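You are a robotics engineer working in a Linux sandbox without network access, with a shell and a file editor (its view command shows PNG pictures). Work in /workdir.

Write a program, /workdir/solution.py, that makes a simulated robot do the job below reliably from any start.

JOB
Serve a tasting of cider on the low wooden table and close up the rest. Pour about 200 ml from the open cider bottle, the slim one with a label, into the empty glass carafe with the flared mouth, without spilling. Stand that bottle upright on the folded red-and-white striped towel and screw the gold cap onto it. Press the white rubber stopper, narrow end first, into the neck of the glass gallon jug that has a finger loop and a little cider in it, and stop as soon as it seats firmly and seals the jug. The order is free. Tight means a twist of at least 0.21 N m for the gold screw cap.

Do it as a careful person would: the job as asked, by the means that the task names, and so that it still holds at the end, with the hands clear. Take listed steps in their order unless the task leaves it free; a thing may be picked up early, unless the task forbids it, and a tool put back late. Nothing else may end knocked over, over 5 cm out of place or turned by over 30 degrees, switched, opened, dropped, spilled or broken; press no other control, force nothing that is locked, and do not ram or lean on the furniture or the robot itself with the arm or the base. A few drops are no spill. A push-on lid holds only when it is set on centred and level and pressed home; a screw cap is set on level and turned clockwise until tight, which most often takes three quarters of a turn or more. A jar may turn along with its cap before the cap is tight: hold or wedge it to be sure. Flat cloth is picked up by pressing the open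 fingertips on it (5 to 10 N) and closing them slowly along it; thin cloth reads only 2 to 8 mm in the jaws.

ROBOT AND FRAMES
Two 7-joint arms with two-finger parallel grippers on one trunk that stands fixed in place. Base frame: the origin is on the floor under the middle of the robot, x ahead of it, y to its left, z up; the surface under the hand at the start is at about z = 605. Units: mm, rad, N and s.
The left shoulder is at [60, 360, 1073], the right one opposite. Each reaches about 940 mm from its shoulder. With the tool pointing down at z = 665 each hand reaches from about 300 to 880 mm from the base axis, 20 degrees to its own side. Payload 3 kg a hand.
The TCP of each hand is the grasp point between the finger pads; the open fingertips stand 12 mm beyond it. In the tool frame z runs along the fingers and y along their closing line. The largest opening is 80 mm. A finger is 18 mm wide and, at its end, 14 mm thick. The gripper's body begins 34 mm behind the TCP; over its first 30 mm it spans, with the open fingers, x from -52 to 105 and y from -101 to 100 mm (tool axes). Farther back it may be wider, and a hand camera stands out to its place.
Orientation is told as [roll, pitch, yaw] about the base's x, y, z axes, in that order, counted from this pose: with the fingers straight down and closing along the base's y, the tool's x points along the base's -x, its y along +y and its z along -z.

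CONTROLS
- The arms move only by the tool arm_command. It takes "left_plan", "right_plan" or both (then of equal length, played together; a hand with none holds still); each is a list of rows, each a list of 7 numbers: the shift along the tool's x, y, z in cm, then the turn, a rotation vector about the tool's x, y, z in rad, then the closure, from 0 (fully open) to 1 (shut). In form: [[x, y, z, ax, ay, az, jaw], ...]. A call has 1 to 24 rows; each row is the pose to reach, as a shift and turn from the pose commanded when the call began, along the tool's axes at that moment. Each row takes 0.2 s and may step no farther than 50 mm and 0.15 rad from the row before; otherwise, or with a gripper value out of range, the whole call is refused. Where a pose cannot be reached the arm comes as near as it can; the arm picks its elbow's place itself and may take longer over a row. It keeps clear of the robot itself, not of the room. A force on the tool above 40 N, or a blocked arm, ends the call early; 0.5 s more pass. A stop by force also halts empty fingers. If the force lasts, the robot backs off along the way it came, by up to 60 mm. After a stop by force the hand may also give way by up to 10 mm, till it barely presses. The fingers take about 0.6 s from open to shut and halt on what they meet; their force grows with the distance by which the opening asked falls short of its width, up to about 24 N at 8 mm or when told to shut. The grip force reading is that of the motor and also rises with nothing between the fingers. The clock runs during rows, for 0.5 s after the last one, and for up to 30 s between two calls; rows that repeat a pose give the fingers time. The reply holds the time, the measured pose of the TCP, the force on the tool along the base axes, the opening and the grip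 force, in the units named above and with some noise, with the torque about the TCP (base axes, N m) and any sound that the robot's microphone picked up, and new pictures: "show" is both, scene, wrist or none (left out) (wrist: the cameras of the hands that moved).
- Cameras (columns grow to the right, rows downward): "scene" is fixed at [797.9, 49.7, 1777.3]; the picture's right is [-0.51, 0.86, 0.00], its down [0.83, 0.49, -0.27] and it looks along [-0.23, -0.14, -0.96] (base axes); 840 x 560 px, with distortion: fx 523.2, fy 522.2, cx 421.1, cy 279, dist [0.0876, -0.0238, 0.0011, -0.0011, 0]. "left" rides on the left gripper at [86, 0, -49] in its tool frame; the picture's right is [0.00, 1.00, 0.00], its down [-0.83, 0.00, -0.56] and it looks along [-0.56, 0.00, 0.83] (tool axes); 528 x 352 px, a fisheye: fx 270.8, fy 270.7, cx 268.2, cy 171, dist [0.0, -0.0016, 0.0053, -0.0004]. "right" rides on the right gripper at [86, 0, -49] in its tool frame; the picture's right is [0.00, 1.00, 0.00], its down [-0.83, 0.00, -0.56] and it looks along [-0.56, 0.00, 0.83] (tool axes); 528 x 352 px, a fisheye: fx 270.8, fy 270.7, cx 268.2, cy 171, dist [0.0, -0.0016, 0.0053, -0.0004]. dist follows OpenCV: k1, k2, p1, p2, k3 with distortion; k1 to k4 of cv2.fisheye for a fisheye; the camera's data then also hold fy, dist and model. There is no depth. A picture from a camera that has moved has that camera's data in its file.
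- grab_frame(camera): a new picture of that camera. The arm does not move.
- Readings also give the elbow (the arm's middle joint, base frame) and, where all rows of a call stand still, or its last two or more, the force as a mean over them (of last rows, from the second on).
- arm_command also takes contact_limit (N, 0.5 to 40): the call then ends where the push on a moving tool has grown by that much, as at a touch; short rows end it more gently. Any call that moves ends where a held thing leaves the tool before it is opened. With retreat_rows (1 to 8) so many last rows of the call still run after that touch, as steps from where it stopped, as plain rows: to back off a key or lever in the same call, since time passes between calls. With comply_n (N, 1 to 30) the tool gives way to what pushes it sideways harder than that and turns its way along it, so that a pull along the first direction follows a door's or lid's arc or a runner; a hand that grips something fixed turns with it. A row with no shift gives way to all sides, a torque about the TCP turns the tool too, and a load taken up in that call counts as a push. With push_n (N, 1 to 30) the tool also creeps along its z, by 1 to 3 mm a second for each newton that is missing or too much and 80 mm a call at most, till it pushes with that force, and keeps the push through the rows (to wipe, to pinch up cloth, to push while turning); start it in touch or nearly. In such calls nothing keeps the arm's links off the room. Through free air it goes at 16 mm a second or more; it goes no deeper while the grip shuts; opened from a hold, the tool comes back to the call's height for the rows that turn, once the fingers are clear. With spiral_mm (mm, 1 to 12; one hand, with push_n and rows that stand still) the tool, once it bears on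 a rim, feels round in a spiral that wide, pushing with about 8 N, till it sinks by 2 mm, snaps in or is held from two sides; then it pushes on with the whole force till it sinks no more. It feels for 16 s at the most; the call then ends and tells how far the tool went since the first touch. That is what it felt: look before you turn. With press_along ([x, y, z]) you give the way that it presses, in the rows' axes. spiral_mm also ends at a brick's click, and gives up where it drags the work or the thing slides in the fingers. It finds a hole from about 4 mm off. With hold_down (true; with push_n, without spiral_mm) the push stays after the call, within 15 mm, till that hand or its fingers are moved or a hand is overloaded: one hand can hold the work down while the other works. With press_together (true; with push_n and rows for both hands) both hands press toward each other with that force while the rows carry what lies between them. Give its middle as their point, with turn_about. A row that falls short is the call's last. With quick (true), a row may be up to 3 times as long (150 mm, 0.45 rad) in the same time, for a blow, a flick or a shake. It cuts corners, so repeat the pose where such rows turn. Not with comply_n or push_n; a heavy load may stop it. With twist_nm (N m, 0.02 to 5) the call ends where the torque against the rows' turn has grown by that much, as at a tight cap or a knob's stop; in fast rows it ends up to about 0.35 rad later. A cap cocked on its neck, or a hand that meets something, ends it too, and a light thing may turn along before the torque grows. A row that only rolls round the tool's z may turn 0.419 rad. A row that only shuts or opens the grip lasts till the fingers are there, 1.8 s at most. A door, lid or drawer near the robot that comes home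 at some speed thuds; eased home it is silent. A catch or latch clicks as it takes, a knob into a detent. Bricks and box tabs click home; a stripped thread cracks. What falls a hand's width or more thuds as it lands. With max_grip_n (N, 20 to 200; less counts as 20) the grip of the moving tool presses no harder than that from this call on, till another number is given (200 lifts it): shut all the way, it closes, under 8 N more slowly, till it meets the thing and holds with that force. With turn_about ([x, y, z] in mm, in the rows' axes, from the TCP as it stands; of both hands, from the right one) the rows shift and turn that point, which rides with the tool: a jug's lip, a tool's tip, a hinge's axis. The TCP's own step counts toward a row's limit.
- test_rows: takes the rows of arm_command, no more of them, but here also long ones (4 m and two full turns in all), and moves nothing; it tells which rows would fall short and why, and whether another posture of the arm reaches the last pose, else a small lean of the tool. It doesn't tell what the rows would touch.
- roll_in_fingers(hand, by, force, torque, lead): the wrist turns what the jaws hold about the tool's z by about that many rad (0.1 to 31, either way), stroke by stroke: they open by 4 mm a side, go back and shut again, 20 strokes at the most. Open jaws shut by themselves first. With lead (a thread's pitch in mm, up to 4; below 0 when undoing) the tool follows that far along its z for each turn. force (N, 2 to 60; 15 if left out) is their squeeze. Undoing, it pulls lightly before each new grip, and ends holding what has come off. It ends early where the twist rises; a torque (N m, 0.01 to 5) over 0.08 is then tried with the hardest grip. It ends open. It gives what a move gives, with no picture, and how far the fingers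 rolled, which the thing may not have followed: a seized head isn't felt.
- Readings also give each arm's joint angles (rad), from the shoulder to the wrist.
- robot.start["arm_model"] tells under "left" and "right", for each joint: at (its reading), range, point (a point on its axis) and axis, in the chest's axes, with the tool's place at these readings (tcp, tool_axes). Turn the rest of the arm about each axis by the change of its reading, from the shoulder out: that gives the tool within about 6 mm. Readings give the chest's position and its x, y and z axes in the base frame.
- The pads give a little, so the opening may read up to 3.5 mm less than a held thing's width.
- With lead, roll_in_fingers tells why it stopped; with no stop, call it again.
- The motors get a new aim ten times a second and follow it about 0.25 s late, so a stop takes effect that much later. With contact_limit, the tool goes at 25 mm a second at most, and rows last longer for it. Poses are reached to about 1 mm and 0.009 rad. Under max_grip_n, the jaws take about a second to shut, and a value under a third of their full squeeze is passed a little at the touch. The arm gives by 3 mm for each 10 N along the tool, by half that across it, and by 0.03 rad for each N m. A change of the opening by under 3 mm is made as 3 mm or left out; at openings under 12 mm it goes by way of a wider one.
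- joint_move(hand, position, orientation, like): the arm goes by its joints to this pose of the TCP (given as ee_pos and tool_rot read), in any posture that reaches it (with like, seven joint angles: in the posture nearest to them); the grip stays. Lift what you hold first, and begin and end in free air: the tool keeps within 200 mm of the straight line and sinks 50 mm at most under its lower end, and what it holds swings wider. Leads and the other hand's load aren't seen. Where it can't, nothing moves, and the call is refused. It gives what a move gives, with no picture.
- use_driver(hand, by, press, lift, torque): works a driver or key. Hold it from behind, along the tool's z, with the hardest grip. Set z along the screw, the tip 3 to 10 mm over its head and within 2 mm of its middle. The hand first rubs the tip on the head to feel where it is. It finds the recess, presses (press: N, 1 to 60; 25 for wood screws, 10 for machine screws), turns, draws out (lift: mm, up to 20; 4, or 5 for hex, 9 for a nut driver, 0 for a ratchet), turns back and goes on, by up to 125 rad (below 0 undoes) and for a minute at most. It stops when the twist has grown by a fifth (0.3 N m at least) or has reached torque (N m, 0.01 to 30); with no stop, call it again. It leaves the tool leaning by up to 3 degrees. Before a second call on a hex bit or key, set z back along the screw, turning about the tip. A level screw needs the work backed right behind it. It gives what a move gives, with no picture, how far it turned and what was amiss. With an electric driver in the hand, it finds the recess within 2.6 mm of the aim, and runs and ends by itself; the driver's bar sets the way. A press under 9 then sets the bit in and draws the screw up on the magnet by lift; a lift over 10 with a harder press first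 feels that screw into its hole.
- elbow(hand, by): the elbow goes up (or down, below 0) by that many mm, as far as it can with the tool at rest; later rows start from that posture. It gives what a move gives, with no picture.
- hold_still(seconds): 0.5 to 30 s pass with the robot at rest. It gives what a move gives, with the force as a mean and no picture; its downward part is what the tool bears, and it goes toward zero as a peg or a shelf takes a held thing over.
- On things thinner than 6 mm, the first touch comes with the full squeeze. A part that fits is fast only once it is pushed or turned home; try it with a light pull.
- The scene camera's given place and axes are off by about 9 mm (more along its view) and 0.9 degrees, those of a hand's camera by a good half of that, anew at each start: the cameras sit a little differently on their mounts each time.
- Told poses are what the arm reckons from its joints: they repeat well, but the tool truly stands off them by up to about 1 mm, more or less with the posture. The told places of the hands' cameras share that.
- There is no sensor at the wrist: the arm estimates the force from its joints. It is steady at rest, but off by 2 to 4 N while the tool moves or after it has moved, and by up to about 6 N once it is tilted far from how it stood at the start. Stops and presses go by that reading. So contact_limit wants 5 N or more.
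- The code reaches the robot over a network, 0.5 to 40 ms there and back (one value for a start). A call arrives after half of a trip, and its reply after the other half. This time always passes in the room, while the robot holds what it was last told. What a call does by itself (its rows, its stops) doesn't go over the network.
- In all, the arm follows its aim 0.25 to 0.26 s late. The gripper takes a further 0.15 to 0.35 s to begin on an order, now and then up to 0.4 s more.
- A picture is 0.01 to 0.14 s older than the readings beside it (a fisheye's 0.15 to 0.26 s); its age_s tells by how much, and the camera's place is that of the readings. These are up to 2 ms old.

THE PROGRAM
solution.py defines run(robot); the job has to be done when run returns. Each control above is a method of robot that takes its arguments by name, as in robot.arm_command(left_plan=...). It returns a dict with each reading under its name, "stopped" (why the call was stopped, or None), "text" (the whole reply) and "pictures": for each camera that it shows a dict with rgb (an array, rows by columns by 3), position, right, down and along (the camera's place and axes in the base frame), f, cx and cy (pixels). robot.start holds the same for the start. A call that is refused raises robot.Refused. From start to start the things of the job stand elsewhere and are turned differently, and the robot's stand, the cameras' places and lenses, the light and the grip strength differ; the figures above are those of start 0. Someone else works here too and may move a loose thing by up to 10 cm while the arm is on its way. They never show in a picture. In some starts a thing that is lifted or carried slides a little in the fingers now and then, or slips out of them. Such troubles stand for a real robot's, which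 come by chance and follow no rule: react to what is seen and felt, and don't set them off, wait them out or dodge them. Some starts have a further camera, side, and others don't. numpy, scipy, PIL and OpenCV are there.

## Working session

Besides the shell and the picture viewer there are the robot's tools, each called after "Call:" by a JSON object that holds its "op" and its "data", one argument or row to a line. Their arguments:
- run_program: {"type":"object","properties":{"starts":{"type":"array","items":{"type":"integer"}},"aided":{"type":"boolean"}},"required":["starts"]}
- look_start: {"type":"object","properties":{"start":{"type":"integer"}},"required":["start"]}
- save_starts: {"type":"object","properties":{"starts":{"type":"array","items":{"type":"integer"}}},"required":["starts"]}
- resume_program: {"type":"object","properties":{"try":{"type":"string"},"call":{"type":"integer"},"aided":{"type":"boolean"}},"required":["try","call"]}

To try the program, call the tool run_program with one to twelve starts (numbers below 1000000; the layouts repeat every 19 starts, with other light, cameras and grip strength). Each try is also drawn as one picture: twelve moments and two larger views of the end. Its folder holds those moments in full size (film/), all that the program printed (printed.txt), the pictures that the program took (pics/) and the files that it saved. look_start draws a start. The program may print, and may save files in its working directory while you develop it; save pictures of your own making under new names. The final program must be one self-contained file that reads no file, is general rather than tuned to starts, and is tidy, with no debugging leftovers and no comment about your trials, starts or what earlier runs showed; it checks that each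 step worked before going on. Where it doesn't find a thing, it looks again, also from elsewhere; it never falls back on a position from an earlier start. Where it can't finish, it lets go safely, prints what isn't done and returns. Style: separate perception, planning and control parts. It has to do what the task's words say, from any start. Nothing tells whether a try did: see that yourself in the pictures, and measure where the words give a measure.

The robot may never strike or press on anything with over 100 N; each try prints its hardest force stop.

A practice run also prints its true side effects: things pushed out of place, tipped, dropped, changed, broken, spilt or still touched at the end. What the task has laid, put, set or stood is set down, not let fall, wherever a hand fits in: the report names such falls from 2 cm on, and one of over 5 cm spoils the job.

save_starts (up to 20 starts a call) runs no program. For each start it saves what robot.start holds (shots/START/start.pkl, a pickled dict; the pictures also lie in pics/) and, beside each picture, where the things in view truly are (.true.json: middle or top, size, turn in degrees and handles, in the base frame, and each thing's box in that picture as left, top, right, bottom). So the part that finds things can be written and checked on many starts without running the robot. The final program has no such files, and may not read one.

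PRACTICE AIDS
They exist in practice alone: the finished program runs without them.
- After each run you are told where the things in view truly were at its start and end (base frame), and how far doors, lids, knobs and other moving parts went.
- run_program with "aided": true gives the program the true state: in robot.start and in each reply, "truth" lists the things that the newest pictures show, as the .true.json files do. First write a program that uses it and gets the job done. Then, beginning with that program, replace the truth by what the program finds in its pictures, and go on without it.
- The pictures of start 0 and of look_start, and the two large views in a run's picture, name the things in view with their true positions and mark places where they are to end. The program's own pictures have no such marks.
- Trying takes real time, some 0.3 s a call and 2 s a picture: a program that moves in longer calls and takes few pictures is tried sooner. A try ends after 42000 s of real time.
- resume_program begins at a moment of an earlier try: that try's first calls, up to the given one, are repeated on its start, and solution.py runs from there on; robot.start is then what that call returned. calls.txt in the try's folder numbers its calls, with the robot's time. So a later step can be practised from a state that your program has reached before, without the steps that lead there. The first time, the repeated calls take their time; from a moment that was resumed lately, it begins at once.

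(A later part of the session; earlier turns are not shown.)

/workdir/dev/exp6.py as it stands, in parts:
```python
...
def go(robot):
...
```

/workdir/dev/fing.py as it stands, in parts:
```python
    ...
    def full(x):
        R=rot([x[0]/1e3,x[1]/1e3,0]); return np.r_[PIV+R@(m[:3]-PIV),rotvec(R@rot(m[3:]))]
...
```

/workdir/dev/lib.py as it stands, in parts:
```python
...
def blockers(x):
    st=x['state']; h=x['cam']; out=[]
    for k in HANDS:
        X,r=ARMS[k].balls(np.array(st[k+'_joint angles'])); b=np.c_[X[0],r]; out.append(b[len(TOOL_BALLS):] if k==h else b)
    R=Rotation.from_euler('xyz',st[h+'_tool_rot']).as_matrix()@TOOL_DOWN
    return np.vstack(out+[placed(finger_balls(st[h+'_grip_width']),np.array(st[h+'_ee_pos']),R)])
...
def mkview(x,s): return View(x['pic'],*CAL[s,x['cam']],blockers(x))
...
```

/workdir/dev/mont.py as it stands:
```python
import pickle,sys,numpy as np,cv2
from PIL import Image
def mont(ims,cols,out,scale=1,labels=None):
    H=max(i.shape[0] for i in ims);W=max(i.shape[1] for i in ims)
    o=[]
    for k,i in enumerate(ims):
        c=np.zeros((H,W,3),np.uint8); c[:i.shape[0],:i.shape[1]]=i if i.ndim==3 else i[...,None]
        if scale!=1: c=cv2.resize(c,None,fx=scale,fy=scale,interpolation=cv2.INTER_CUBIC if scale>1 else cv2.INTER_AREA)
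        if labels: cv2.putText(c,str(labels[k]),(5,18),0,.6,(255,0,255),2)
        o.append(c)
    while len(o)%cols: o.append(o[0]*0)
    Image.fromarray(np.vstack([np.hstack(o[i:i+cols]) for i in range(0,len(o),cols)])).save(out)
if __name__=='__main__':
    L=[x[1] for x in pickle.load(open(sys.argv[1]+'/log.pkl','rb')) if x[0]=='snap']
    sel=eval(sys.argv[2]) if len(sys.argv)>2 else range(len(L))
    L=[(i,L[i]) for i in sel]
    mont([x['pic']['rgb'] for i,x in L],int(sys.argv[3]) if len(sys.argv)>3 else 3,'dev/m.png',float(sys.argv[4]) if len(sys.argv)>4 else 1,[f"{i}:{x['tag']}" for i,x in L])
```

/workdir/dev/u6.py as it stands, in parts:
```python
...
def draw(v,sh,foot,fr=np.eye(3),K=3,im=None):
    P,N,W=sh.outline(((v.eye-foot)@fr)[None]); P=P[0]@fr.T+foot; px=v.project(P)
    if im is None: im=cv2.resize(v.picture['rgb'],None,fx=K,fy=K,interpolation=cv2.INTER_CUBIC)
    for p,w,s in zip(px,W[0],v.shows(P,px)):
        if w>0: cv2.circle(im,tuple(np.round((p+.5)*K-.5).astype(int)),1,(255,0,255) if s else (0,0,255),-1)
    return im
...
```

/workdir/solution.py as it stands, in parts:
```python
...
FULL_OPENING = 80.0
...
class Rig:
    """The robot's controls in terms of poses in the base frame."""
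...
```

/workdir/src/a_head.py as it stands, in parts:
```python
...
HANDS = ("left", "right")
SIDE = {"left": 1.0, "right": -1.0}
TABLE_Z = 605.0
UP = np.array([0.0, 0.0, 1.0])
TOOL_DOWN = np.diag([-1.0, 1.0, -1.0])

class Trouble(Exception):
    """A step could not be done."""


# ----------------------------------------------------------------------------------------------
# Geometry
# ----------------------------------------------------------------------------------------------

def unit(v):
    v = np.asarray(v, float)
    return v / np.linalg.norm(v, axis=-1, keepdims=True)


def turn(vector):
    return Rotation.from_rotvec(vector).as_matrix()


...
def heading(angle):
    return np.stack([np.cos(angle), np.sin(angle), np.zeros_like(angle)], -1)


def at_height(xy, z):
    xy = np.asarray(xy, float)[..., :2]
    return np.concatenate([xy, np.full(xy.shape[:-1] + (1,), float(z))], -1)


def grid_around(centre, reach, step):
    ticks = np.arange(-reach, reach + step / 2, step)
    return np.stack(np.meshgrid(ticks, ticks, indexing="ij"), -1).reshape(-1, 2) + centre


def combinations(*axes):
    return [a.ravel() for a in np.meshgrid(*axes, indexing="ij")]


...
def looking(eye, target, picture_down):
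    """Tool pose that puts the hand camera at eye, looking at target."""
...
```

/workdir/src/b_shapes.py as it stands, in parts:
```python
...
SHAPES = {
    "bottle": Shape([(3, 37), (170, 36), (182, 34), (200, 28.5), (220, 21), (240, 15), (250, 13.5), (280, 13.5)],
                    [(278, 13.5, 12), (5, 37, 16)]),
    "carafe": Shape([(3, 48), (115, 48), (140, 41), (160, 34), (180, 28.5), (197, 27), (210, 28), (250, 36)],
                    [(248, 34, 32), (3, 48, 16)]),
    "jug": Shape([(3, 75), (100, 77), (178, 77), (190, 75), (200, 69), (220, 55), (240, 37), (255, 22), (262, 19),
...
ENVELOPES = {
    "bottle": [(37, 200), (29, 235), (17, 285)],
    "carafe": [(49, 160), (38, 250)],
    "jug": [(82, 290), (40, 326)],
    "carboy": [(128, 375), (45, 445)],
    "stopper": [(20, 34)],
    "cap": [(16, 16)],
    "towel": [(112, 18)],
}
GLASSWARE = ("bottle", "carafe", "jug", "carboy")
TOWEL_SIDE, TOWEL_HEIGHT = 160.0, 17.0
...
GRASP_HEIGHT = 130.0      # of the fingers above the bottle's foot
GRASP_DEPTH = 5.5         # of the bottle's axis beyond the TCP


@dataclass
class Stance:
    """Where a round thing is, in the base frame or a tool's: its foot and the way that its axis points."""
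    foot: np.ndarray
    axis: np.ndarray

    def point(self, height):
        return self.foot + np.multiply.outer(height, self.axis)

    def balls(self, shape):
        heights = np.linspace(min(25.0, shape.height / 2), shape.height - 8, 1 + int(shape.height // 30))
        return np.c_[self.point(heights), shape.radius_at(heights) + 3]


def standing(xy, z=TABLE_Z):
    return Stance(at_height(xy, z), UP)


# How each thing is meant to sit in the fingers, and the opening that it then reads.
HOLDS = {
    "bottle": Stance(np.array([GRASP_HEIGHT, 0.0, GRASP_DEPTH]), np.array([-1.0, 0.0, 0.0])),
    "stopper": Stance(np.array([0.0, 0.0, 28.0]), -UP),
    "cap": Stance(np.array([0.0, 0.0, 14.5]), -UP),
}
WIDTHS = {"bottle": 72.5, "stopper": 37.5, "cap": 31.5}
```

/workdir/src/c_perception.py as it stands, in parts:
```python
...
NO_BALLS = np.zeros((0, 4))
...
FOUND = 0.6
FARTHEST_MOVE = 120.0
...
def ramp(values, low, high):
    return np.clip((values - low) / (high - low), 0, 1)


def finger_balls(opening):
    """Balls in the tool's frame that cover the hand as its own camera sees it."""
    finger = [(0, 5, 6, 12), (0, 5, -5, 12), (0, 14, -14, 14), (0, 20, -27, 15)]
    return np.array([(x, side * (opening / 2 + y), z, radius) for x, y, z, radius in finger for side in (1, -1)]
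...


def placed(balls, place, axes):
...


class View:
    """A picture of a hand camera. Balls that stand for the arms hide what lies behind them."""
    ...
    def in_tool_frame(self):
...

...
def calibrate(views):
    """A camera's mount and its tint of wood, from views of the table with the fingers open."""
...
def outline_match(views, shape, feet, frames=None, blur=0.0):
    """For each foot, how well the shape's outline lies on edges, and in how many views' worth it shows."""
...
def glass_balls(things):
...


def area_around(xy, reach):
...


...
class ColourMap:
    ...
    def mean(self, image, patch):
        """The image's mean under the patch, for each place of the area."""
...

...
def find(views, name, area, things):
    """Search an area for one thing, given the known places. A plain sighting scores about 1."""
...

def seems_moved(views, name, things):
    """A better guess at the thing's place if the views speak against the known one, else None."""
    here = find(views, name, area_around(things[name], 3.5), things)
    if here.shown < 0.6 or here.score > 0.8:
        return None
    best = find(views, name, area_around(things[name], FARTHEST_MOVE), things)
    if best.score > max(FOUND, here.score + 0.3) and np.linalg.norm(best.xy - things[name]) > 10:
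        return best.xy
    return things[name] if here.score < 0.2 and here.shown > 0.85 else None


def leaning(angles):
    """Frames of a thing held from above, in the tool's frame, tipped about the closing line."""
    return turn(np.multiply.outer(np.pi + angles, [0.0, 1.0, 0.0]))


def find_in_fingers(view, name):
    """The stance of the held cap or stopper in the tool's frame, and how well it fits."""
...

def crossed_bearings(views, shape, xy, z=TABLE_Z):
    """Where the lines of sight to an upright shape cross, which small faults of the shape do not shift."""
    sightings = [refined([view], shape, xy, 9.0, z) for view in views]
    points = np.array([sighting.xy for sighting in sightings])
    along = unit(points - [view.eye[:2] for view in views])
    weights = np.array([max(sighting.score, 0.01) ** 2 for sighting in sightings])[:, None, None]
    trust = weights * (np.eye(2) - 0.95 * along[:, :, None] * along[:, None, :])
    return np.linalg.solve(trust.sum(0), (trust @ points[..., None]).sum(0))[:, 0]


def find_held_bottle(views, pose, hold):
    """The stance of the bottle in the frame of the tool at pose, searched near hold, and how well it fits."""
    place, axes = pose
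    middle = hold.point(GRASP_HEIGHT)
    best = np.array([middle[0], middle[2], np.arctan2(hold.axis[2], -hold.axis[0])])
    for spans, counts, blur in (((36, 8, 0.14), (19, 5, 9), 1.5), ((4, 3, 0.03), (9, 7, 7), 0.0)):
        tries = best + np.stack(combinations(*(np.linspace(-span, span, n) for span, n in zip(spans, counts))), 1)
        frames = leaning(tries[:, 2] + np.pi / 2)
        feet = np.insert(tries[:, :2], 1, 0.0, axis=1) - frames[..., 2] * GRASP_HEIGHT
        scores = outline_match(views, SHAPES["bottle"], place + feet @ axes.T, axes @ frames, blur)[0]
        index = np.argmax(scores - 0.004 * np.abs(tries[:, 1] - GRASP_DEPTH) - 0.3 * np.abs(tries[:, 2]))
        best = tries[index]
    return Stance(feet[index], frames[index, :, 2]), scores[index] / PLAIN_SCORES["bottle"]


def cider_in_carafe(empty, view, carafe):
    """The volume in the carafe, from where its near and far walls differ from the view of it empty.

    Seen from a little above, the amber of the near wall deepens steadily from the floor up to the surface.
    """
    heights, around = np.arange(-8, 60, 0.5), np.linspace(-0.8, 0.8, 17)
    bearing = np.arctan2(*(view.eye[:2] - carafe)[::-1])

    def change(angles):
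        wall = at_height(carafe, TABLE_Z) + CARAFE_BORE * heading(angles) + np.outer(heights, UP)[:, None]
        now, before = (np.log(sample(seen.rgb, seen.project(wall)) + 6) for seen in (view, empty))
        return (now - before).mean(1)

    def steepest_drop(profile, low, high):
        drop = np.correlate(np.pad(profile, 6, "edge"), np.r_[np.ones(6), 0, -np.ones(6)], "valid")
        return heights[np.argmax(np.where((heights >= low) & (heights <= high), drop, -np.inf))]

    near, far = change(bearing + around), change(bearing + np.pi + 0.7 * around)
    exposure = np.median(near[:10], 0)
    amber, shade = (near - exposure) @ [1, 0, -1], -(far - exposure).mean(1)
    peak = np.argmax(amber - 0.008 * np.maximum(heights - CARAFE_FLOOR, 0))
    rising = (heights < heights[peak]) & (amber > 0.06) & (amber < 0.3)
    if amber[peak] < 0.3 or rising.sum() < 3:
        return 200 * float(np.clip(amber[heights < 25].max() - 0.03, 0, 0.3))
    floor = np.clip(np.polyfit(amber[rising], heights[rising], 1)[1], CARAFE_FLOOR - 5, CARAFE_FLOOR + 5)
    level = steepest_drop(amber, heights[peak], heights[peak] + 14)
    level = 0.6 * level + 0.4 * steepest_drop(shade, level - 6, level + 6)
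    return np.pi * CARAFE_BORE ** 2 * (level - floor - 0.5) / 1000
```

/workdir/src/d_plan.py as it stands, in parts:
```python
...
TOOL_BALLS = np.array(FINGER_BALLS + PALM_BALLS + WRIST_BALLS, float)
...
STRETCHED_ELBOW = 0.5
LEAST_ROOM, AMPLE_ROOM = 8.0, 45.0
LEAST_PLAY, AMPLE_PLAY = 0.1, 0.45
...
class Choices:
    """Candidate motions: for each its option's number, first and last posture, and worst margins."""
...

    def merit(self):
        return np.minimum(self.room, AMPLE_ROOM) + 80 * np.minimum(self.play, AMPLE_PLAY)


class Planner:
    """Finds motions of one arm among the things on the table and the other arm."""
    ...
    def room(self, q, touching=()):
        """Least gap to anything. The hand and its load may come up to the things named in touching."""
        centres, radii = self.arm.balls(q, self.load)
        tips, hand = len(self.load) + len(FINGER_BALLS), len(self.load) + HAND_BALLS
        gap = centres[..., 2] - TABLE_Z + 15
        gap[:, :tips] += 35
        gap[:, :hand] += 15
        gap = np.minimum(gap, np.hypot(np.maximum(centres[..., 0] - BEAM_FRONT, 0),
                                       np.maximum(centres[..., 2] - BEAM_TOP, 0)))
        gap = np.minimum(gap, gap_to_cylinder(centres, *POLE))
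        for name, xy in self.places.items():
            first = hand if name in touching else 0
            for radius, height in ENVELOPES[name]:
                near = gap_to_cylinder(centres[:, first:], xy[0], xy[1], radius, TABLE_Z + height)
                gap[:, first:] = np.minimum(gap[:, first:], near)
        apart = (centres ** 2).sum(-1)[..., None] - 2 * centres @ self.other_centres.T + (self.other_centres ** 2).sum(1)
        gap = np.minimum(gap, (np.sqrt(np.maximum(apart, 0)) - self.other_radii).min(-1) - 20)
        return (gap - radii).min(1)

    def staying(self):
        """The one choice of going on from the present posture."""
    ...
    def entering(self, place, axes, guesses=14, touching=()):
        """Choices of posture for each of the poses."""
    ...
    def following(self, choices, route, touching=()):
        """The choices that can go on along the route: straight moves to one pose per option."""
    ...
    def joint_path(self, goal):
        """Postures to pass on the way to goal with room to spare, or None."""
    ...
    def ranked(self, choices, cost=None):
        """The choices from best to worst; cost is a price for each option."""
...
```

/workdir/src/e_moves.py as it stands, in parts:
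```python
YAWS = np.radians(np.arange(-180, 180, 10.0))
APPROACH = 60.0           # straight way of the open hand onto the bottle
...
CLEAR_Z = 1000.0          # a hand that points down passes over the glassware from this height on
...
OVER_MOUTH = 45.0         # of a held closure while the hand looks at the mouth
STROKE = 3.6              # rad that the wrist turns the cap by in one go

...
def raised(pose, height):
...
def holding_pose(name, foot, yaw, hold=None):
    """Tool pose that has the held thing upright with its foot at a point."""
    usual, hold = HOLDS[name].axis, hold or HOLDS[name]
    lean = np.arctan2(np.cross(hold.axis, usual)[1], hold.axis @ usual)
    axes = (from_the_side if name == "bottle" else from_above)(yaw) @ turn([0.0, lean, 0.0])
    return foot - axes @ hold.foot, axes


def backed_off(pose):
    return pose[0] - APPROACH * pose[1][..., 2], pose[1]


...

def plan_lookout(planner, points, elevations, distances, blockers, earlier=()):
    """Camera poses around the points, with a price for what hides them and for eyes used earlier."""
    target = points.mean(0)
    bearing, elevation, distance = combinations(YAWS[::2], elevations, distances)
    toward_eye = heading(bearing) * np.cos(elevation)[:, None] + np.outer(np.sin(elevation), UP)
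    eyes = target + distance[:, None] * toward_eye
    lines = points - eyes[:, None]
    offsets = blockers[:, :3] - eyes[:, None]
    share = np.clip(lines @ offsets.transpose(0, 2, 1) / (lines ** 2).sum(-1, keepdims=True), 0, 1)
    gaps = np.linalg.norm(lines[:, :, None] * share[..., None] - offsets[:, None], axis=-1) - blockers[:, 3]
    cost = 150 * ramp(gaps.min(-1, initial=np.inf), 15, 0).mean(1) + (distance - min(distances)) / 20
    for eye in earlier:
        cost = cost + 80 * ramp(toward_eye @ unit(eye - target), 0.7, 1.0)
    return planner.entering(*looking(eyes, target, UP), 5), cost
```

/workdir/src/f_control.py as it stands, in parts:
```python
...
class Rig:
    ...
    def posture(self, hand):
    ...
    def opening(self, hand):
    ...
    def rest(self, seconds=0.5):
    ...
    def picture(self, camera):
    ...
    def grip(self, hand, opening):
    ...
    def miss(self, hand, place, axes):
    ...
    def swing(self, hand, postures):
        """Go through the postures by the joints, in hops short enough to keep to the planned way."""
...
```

```bash
cd /workdir && python3 - <<'EOF'
s=open('src/a_head.py').read()
s=s.replace('''class Trouble(Exception):
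    """A step could not be done."""
''','''class Trouble(Exception):
    """A step could not be done."""


class NoWay(Trouble):
    """No safe motion leads on from how things stand or are held."""
''').replace('SIDE = {"left": 1.0, "right": -1.0}\n','SIDE = {"left": 1.0, "right": -1.0}\nOTHER = {"left": "right", "right": "left"}\n')
open('src/a_head.py','w').write(s)

s=open('src/b_shapes.py').read()
s=s.replace('''    "towel": [(112, 18)],
''','''    "towel": [(112, 18)],
    "unseen": [(190, 326)],
''')
open('src/b_shapes.py','w').write(s)

s=open('src/d_plan.py').read()
s=s.replace('LEAST_ROOM, AMPLE_ROOM = 8.0, 45.0','LEAST_ROOM, AMPLE_ROOM = 5.0, 45.0')
s=s.replace('''    def merit(self):''','''    def afresh(self):
        """The same choices, with the margins of the way so far forgotten."""
        return Choices(self.option, self.first, self.last, *np.full((2, len(self)), np.inf))

    def merit(self):''')
s=s.replace('''        for name, xy in self.places.items():
            first''','''        for name, xy in self.places:
            first''')
open('src/d_plan.py','w').write(s)

s=open('src/e_moves.py').read()
s=s.replace('STROKE = 3.6              # rad that the wrist turns the cap by in one go','STROKE = 2.4              # rad that the wrist turns the cap by in one go')
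s=s.replace('''    return pose[0] - APPROACH * pose[1][..., 2], pose[1]
''','''    return pose[0] - APPROACH * pose[1][..., 2] + 20 * UP, pose[1]
''')
i=s.index('def plan_lookout')
s=s[:i]+'''def plan_lookout(planner, target, points, blockers, elevations, distances, earlier=(), descent=0.0):
    """Ways to camera poses around the target, priced for what hides the points and for eyes used earlier."""
    bearing, elevation, distance = combinations(YAWS, elevations, distances)
    toward_eye = heading(bearing) * np.cos(elevation)[:, None] + np.outer(np.sin(elevation), UP)
    eyes = target + distance[:, None] * toward_eye
    lines = points - eyes[:, None]
    offsets = blockers[:, :3] - eyes[:, None]
    along = lines @ offsets.transpose(0, 2, 1)
    lengths = (lines ** 2).sum(-1, keepdims=True)
    share = np.clip(along / lengths, 0, (TABLE_Z - eyes[:, None, 2:]) / np.minimum(lines[..., 2:], -1))
    gaps = np.sqrt(np.abs((offsets ** 2).sum(-1)[:, None] - 2 * share * along + share ** 2 * lengths)) - blockers[:, 3]
    cost = 150 * ramp(gaps.min(-1, initial=np.inf), 15, 0).mean(1)
    cost += (distance - distances[0]) / 15 + 80 * np.abs(elevation - elevations[0])
    for eye in earlier:
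        cost += 80 * ramp(toward_eye @ unit(eye - target), 0.7, 1.0)
    pose = looking(eyes, target, UP)
    return planner.following(planner.entering(*raised(pose, descent), 5), [pose]), cost, pose
'''
open('src/e_moves.py','w').write(s)
EOF
cat > src/g_cell.py <<'EOF'
# ----------------------------------------------------------------------------------------------
# The workcell: what is known of the table, kept up to date by looking, and safe moves on it
# ----------------------------------------------------------------------------------------------

# Views of the left camera as (eye, target, picture's down); the right camera's are their mirror image.
SURVEY = np.array([((560, 400, 1150), (620, 130, 605), (0.3, -1, 0)), ((600, 170, 1130), (600, 40, 605), (-0.2, -1, 0)),
                   ((400, 230, 1200), (660, 60, 605), (1, -0.3, 0)), ((470, 20, 1160), (660, 0, 605), (1, 0, 0)),
                   ((420, -40, 1130), (600, 120, 605), (0.5, 1, 0))])
SECOND_SURVEY = np.array([((640, 420, 1200), (700, 200, 605), (0, -1, 0)), ((680, 200, 1220), (720, 100, 605), (0, -1, 0)),
                          ((380, 330, 1130), (560, 200, 605), (1, -0.6, 0))])
OVERVIEW = np.array([(540, 430, 1170), (620, 40, 605), (0.2, -1, 0)])
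ASIDE = np.array([400.0, 480.0, 1150.0])
SEARCH_ORDER = ("carboy", "jug", "carafe", "bottle", "towel", "stopper", "cap")


def mirrored(points, hand):
    return points * [1, SIDE[hand], 1]


class Workcell:
    def __init__(self, robot):
        self.rig = Rig(robot)
        self.cameras = {hand: () for hand in HANDS}
        self.places = {}          # of the things that stand on the table
        self.gripped = {}         # hand: name of what it grips
        self.holds = {}           # hand: stance of that thing in the tool's frame
        self.doubted = set()      # things that have to be looked for again
        self.steady = set()       # things that were doubted in this step and had not moved
        self.worktop = None       # an area that is sure to be table
        self.bottle_as_gripped = None

    def carries(self, hand):
        return hand in self.gripped and self.gripped[hand] not in self.places

    def load(self, hand):
        return self.holds[hand].balls(SHAPES[self.gripped[hand]]) if self.carries(hand) else NO_BALLS

    def body(self, hand):
        return self.rig.arms[hand].body(self.rig.posture(hand), self.load(hand))

    def place(self, name):
        if name not in self.places:
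            self.doubted.add(name)
            raise Trouble(f"the {name} was not found")
        return self.places[name]

    def planner(self, hand, lifting=None, other_balls=None):
        """A planner for the hand as it is, or as it will be once it has lifted the thing named."""
        obstacles = [("unseen" if name in self.doubted and name in GLASSWARE[:3] else name, xy)
                     for name, xy in self.places.items() if name != lifting]
        load = self.holds.get(hand, HOLDS[lifting]).balls(SHAPES[lifting]) if lifting else self.load(hand)
        other_balls = self.body(OTHER[hand]) if other_balls is None else other_balls
        return Planner(self.rig.arms[hand], self.rig.posture(hand), obstacles, other_balls, load)

    def enter(self, planner, hand, choices, cost=None):
        """Swing the arm into the first posture of the best choice that it can get to, and return that choice."""
        choices = planner.ranked(choices, cost)
        for index in range(min(len(choices), 12)):
            path = planner.joint_path(choices.first[index])
            if path is not None:
                self.rig.swing(hand, path)
                return choices.option[index]
        raise NoWay(f"the {hand} arm has no free way to its work")

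    def rise(self, hand):
        """Take the hand straight up from among the glassware, as far as the arm can."""
        place, axes = self.rig.pose(hand)
        planner = Planner(self.rig.arms[hand], self.rig.posture(hand), [], self.body(OTHER[hand]))
        for height in np.arange(CLEAR_Z - place[2], 15, -50):
            if len(planner.following(planner.staying(), [raised((place, axes), height)])):
                self.rig.go(hand, [raised((place, axes), height)], within=10)
                return

    def stand_by(self, hand):
        """Take the hand out of the way, to where its camera overlooks the table."""
        place, axes = looking(*mirrored(OVERVIEW, hand))
        if self.rig.miss(hand, place, axes)[0] > 20:
            self.rise(hand)
            planner = self.planner(hand)
            self.enter(planner, hand, planner.entering(place, axes[None], 24))

    def view(self, hand):
        rig = self.rig
        links = rig.arms[hand].body(rig.posture(hand))[len(TOOL_BALLS):]
        in_hand = np.vstack([finger_balls(rig.opening(hand)), self.load(hand)])
        balls = np.vstack([self.body(OTHER[hand]), links, placed(in_hand, *rig.pose(hand))])
        return View(rig.picture(hand), *self.cameras[hand], balls=balls)

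    def settled_view(self, hand):
        self.rig.rest()
        return self.view(hand)

    def sweep(self, hand, viewpoints):
        """Views from high above the table, with the other hand aside."""
        views = []
        for viewpoint in viewpoints:
            self.rig.go(hand, [looking(*mirrored(viewpoint, hand))], within=10, speed=200)
            views.append(self.settled_view(hand))
        self.rig.go(hand, [(mirrored(ASIDE, hand), TOOL_DOWN)], within=10, speed=200)
        return views

    def survey(self):
        """Calibrate both cameras and find everything, looking from further places if need be."""
        self.rig.go("right", [(mirrored(ASIDE, "right"), TOOL_DOWN)], within=10, speed=200)
        views = []
        for viewpoints in (SURVEY, SECOND_SURVEY):
            for hand in HANDS:
                swept = self.sweep(hand, viewpoints)
                self.cameras[hand] = self.cameras[hand] or calibrate(swept)
                views += [View(view.picture, *self.cameras[hand], view.balls) for view in swept]
            self.places = {}
            for name in SEARCH_ORDER:
                sighting = find(views, name, TABLE_AREA, self.places)
                if sighting.score > FOUND:
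                    self.places[name] = sighting.xy
            if all(name in self.places for name in SEARCH_ORDER[1:]):
                break
        self.worktop = np.array(list(self.places.values()))

    def review(self, *hands):
        """Check by these cameras that everything still stands in its place, and return their views."""
        self.rig.rest()
        views = [self.view(hand) for hand in hands]
        for name in set(self.places) - self.steady - set(self.gripped.values()):
            if seems_moved(views, name, self.places):
                self.doubted.add(name)
        if self.doubted:
            raise Trouble(f"the {' and the '.join(sorted(self.doubted))} did not stay in place")
        return views

    def confirm(self, views, name, reach=14.0):
        """The place of a thing, corrected by close views."""
        sighting = find(views, name, area_around(self.place(name), reach), self.places)
        if sighting.score < FOUND and sighting.shown > 0.6 and name not in self.steady:
            self.doubted.add(name)
            raise Trouble(f"the {name} is not where it was")
        if sighting.score >= FOUND:
            self.places[name] = sighting.xy
        return self.places[name]

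    def look_at(self, name, xy, earlier=()):
        """Bring the right camera to a clear view from above of a thing at xy."""
        self.rise("right")
        height = min(ENVELOPES[name][-1][1], 250)
        points = np.vstack([at_height(grid_around(xy, 60, 60), TABLE_Z + z) for z in (10, height)])
        others = {other: place for other, place in self.places.items() if other != name}
        planner = self.planner("right")
        choices, cost, _ = plan_lookout(planner, points.mean(0), points, np.vstack([self.body("left"), glass_balls(others)]),
                                        (0.9, 0.7, 1.1), (460, 560), earlier)
        self.enter(planner, "right", choices, cost)

    def locate(self, name):
        """Look for a thing from several sides: first near where it was, then all over the table."""
        last = self.places.get(name, self.worktop.mean(0))
        known = {other: xy for other, xy in self.places.items() if other not in self.doubted}
        views, aim = [], last
        for area in [area_around(last, FARTHEST_MOVE)] * 3 * (name in self.places) + [TABLE_AREA] * 3:
            self.look_at(name, aim, [view.eye for view in views])
            views.append(self.settled_view("right"))
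            sighting = find(views, name, area, known)
            if sighting.score > FOUND and sighting.shown > (1.5 if name in GLASSWARE else 0.8):
                if np.linalg.norm(sighting.xy - last) < 8:
                    self.steady.add(name)
                self.places[name] = sighting.xy
                self.doubted.remove(name)
                return
            aim = sighting.xy if sighting.score > FOUND else last
        self.doubted.remove(name)
        raise Trouble(f"the {name} was not found")

    def take_hold(self, hand, name):
        """Shut the fingers on a thing and check by their opening that they have it."""
        if abs(self.rig.grip(hand, 0.0) - WIDTHS[name]) > 3.5:
            self.rig.grip(hand, FULL_OPENING)
            self.doubted.add(name)
            raise Trouble(f"the fingers missed the {name}")
        self.gripped[hand], self.holds[hand] = name, HOLDS[name]
        if name == "bottle":
            self.bottle_as_gripped = find_held_bottle(self.view(hand), HOLDS[name])

    def let_go(self, hand, opening=FULL_OPENING):
        self.rig.grip(hand, opening)
        del self.gripped[hand], self.holds[hand]

    def check_hold(self, hand):
        """The stance of the held thing in the fingers, corrected if it has slid."""
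        name, usual = self.gripped[hand], HOLDS[self.gripped[hand]]
        if self.rig.opening(hand) < 0.75 * WIDTHS[name]:
            self.let_go(hand)
            self.doubted.add(name)
            raise Trouble(f"the {name} slipped out of the fingers")
        if name == "bottle":
            seen = usual.moved_like(self.bottle_as_gripped, find_held_bottle(self.view(hand), self.bottle_as_gripped))
        else:
            seen = find_in_fingers(self.view(hand), name)
        if seen.differs_from(self.holds[hand], name):
            self.holds[hand] = seen
        return self.holds[hand]


EOF
```

```text
(no output)
```

```bash
cd /workdir && python3 - <<'EOF'
s=open('src/b_shapes.py').read()
i=s.index('# How each thing is meant')
s=s[:i]+'''@dataclass
class Grip:
    """How a thing is meant to sit in the fingers, and the opening that they then read.

    A slide from there is (x, z, lean about the closing line) in the tool's frame. Slides are searched for
    up to widest_slide, and those under least_slide are too small to tell from the picture.
    """
    foot: tuple
    pitch: float
    width: float
    widest_slide: tuple
    least_slide: tuple

    def slid(self, slides):
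        """The foot and the frame of the thing after each slide."""
        lean = turn(np.multiply.outer(slides[..., 2], [0.0, 1.0, 0.0]))
        return lean @ self.foot + np.insert(slides[..., :2], 1, 0.0, axis=-1), lean @ turn([0.0, self.pitch, 0.0])

    def stance(self, slide=np.zeros(3)):
        foot, frame = self.slid(slide)
        return Stance(foot, frame[:, 2])


GRIPS = {
    "bottle": Grip((GRASP_HEIGHT, 0.0, 5.5), -np.pi / 2, 72.5, (30, 12, 0.2), (4, 3, 0.025)),
    "stopper": Grip((0.0, 0.0, 28.0), np.pi, 37.5, (15, 15, 0.7), (2.5, 3, 0.1)),
    "cap": Grip((0.0, 0.0, 14.5), np.pi, 31.5, (15, 15, 0.7), (2.5, 2.5, 0.1)),
}


'''
s=s.replace('GRASP_DEPTH = 5.5         # of the bottle\'s axis beyond the TCP\n','')
open('src/b_shapes.py','w').write(s)

s=open('src/c_perception.py').read()
i=s.index('def leaning'); j=s.index('def crossed_bearings')
s=s[:i]+'''def find_slide(view, name):
    """How far the held thing seems to have slid in the fingers of the hand that took the view."""
    grip, camera, best = GRIPS[name], view.in_tool_frame(), np.zeros(3)
    for share, count, blur in ((1.0, 17, 3.0), (0.2, 9, 1.2), (0.05, 7, 0.0)):
        slides = best + np.stack(combinations(*np.outer(grip.widest_slide, np.linspace(-share, share, count))), 1)
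        scores = outline_match([camera], SHAPES[name], *grip.slid(slides), blur)[0]
        best = slides[np.argmax(scores - 0.03 * np.abs(slides / grip.widest_slide).sum(1))]
    return best


'''+s[j:]
i=s.index('def find_held_bottle'); j=s.index('def cider_in_carafe')
s=s[:i]+s[j:]
i=s.index('def seems_moved'); j=s.index('def find_slide')
s=s[:i]+'''def seems_moved(views, name, things):
    """Whether the views speak against the thing's known place."""
    here = find(views, name, area_around(things[name], 3.5), things)
    if here.shown < 0.6 or here.score > 0.8:
        return False
    best = find(views, name, area_around(things[name], FARTHEST_MOVE), things)
    elsewhere = best.score > max(FOUND, here.score + 0.3) and np.linalg.norm(best.xy - things[name]) > 10
    return elsewhere or (here.score < 0.2 and here.shown > 0.85)


'''+s[j:]
open('src/c_perception.py','w').write(s)

s=open('src/e_moves.py').read()
s=s.replace('''    usual, hold = HOLDS[name].axis, hold or HOLDS[name]
    lean = np.arctan2(np.cross(hold.axis, usual)[1], hold.axis @ usual)
''','''    usual = GRIPS[name].stance()
    hold = hold or usual
    lean = np.arctan2(np.cross(hold.axis, usual.axis)[1], hold.axis @ usual.axis)
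''')
open('src/e_moves.py','w').write(s)

s=open('src/g_cell.py').read()
s=s.replace('''        self.holds = {}           # hand: stance of that thing in the tool's frame
''','''        self.slides = {}          # hand: how far that thing has slid in the fingers
''').replace('''        self.bottle_as_gripped = None
''','''        self.false_slide = {}     # hand: the slide that its camera shows for a thing that has not slid
''')
s=s.replace('''    def load(self, hand):
        return self.holds[hand].balls(SHAPES[self.gripped[hand]]) if self.carries(hand) else NO_BALLS
''','''    def hold(self, hand):
        return GRIPS[self.gripped[hand]].stance(self.slides[hand])

    def load(self, hand):
        return self.hold(hand).balls(SHAPES[self.gripped[hand]]) if self.carries(hand) else NO_BALLS
''')
s=s.replace('load = self.holds.get(hand, HOLDS[lifting]).balls','load = GRIPS[lifting].stance().balls')
i=s.index('    def take_hold')
s=s[:i]+'''    def take_hold(self, hand, name):
        """Shut the fingers on a thing and check by their opening that they have it."""
        if abs(self.rig.grip(hand, 0.0) - GRIPS[name].width) > 3.5:
            self.rig.grip(hand, FULL_OPENING)
            self.doubted.add(name)
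            raise Trouble(f"the fingers missed the {name}")
        self.gripped[hand], self.slides[hand] = name, np.zeros(3)
        self.false_slide[hand] = find_slide(self.view(hand), name) if name == "bottle" else np.zeros(3)

    def let_go(self, hand, opening=FULL_OPENING):
        self.rig.grip(hand, opening)
        del self.gripped[hand]

    def check_hold(self, hand):
        """The stance of the held thing in the fingers, corrected if it has slid."""
        name, known = self.gripped[hand], self.slides[hand]
        if self.rig.opening(hand) < 0.75 * GRIPS[name].width:
            self.let_go(hand)
            self.doubted.add(name)
            raise Trouble(f"the {name} slipped out of the fingers")
        seen = find_slide(self.view(hand), name) - self.false_slide[hand]
        self.slides[hand] = np.where(np.abs(seen - known) > GRIPS[name].least_slide, seen, known)
        return self.hold(hand)


'''
open('src/g_cell.py','w').write(s)
EOF
cat > dev/v8.py <<'EOF'
from lib import *
for run,n,c in(('007_start16','stopper','right'),('009_start16','stopper','right'),('015_start16','cap','right'),('016_start16','cap','right'),('010_start16','bottle','left')):
    for x in load(run):
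        if x['cam']!=c or x['state'][c+'_grip_width']>GRIPS[n].width+3: continue
        v=mkview(x,16); t=time.time(); sl=find_slide(v,n); print(run,x['tag'],sl*[1,1,57.3],round(time.time()-t,2))
EOF
python3 dev/v8.py
```

```text
007_start16 g1 [ 0.75  1.13 -2.01] 0.16
007_start16 g2 [ 0.    1.38 -0.67] 0.16
007_start16 lift [-0.5   0.25  2.67] 0.15
007_start16 j1 [-0.25  0.25  2.01] 0.15
007_start16 j2 [-0.5   0.25  2.01] 0.14
007_start16 touch [-0.25  0.25  2.67] 0.15
009_start16 jv [-0.12  2.25  2.01] 0.14
009_start16 jv [ 0.25  3.   -1.34] 0.14
009_start16 jv [-1.    2.62  3.34] 0.14
009_start16 tr [-0.5   2.38  2.67] 0.14
009_start16 tr [-0.5   2.38  2.67] 0.14
015_start16 grip [-1.    1.    2.01] 0.12
015_start16 lift [-1.25  1.    0.67] 0.12
015_start16 m1.5 [-0.5   0.5   1.34] 0.12
015_start16 m0 [ 0.    0.25 -0.67] 0.12
015_start16 m-1.5 [-1.12  1.62 -2.67] 0.12
016_start16 over [-1.12  1.62 -2.67] 0.13
016_start16 touch [-2.12  2.12 -2.67] 0.12
010_start16 grip [15.5  1.3  0. ] 0.15
010_start16 lift [15.5   1.3  -0.38] 0.14
010_start16 l [-0.5   0.5  -0.95] 0.15
```

```bash
cd /workdir && cat > dev/v9.py <<'EOF'
from lib import *
from u6 import draw
ims=[]
for x in load('010_start16'):
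    if x['cam']!='left' or x['state']['left_grip_width']>76: continue
    v=mkview(x,16).in_tool_frame(); f,fr=GRIPS['bottle'].slid(np.zeros(3)); ims.append(draw(v,SHAPES['bottle'],f,fr,2))
    xs=np.arange(-20,30,2.)
    for bl in (3,1.2,0):
        print([round(outline_match([v],SHAPES['bottle'],*GRIPS['bottle'].slid(np.stack(combinations([a],np.arange(-4,5.),np.arange(-.05,.051,.01)),1)),bl)[0].max()*100) for a in xs])
mont(ims,2,'dev/m.png')
EOF
python3 dev/v9.py
```

```text
[36, 35, 36, 35, 35, 36, 34, 36, 36, 35, 36, 35, 36, 36, 35, 36, 35, 35, 35, 35, 36, 34, 34, 34, 35]
[44, 41, 44, 44, 42, 44, 41, 44, 45, 43, 45, 41, 43, 44, 42, 45, 42, 43, 44, 43, 45, 42, 42, 45, 43]
[46, 44, 48, 49, 45, 47, 44, 48, 49, 46, 48, 43, 47, 46, 46, 48, 43, 46, 49, 45, 49, 43, 45, 49, 46]
[35, 35, 36, 35, 34, 35, 35, 36, 34, 34, 35, 36, 35, 34, 34, 35, 36, 35, 34, 34, 35, 35, 35, 33, 34]
[44, 43, 42, 41, 43, 44, 44, 41, 42, 44, 44, 44, 41, 42, 43, 44, 44, 41, 42, 44, 44, 44, 40, 42, 44]
[47, 47, 45, 44, 47, 47, 47, 44, 45, 48, 47, 47, 44, 45, 46, 47, 46, 43, 46, 46, 47, 46, 43, 45, 47]
[33, 30, 31, 29, 32, 33, 31, 30, 29, 32, 34, 30, 30, 29, 32, 34, 31, 30, 29, 32, 33, 31, 29, 29, 31]
[41, 37, 37, 37, 38, 42, 38, 37, 38, 38, 41, 37, 37, 37, 38, 41, 37, 36, 37, 38, 41, 38, 36, 39, 38]
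[44, 41, 41, 39, 41, 46, 41, 41, 40, 41, 45, 41, 40, 40, 40, 45, 41, 40, 40, 40, 46, 41, 38, 42, 39]
```

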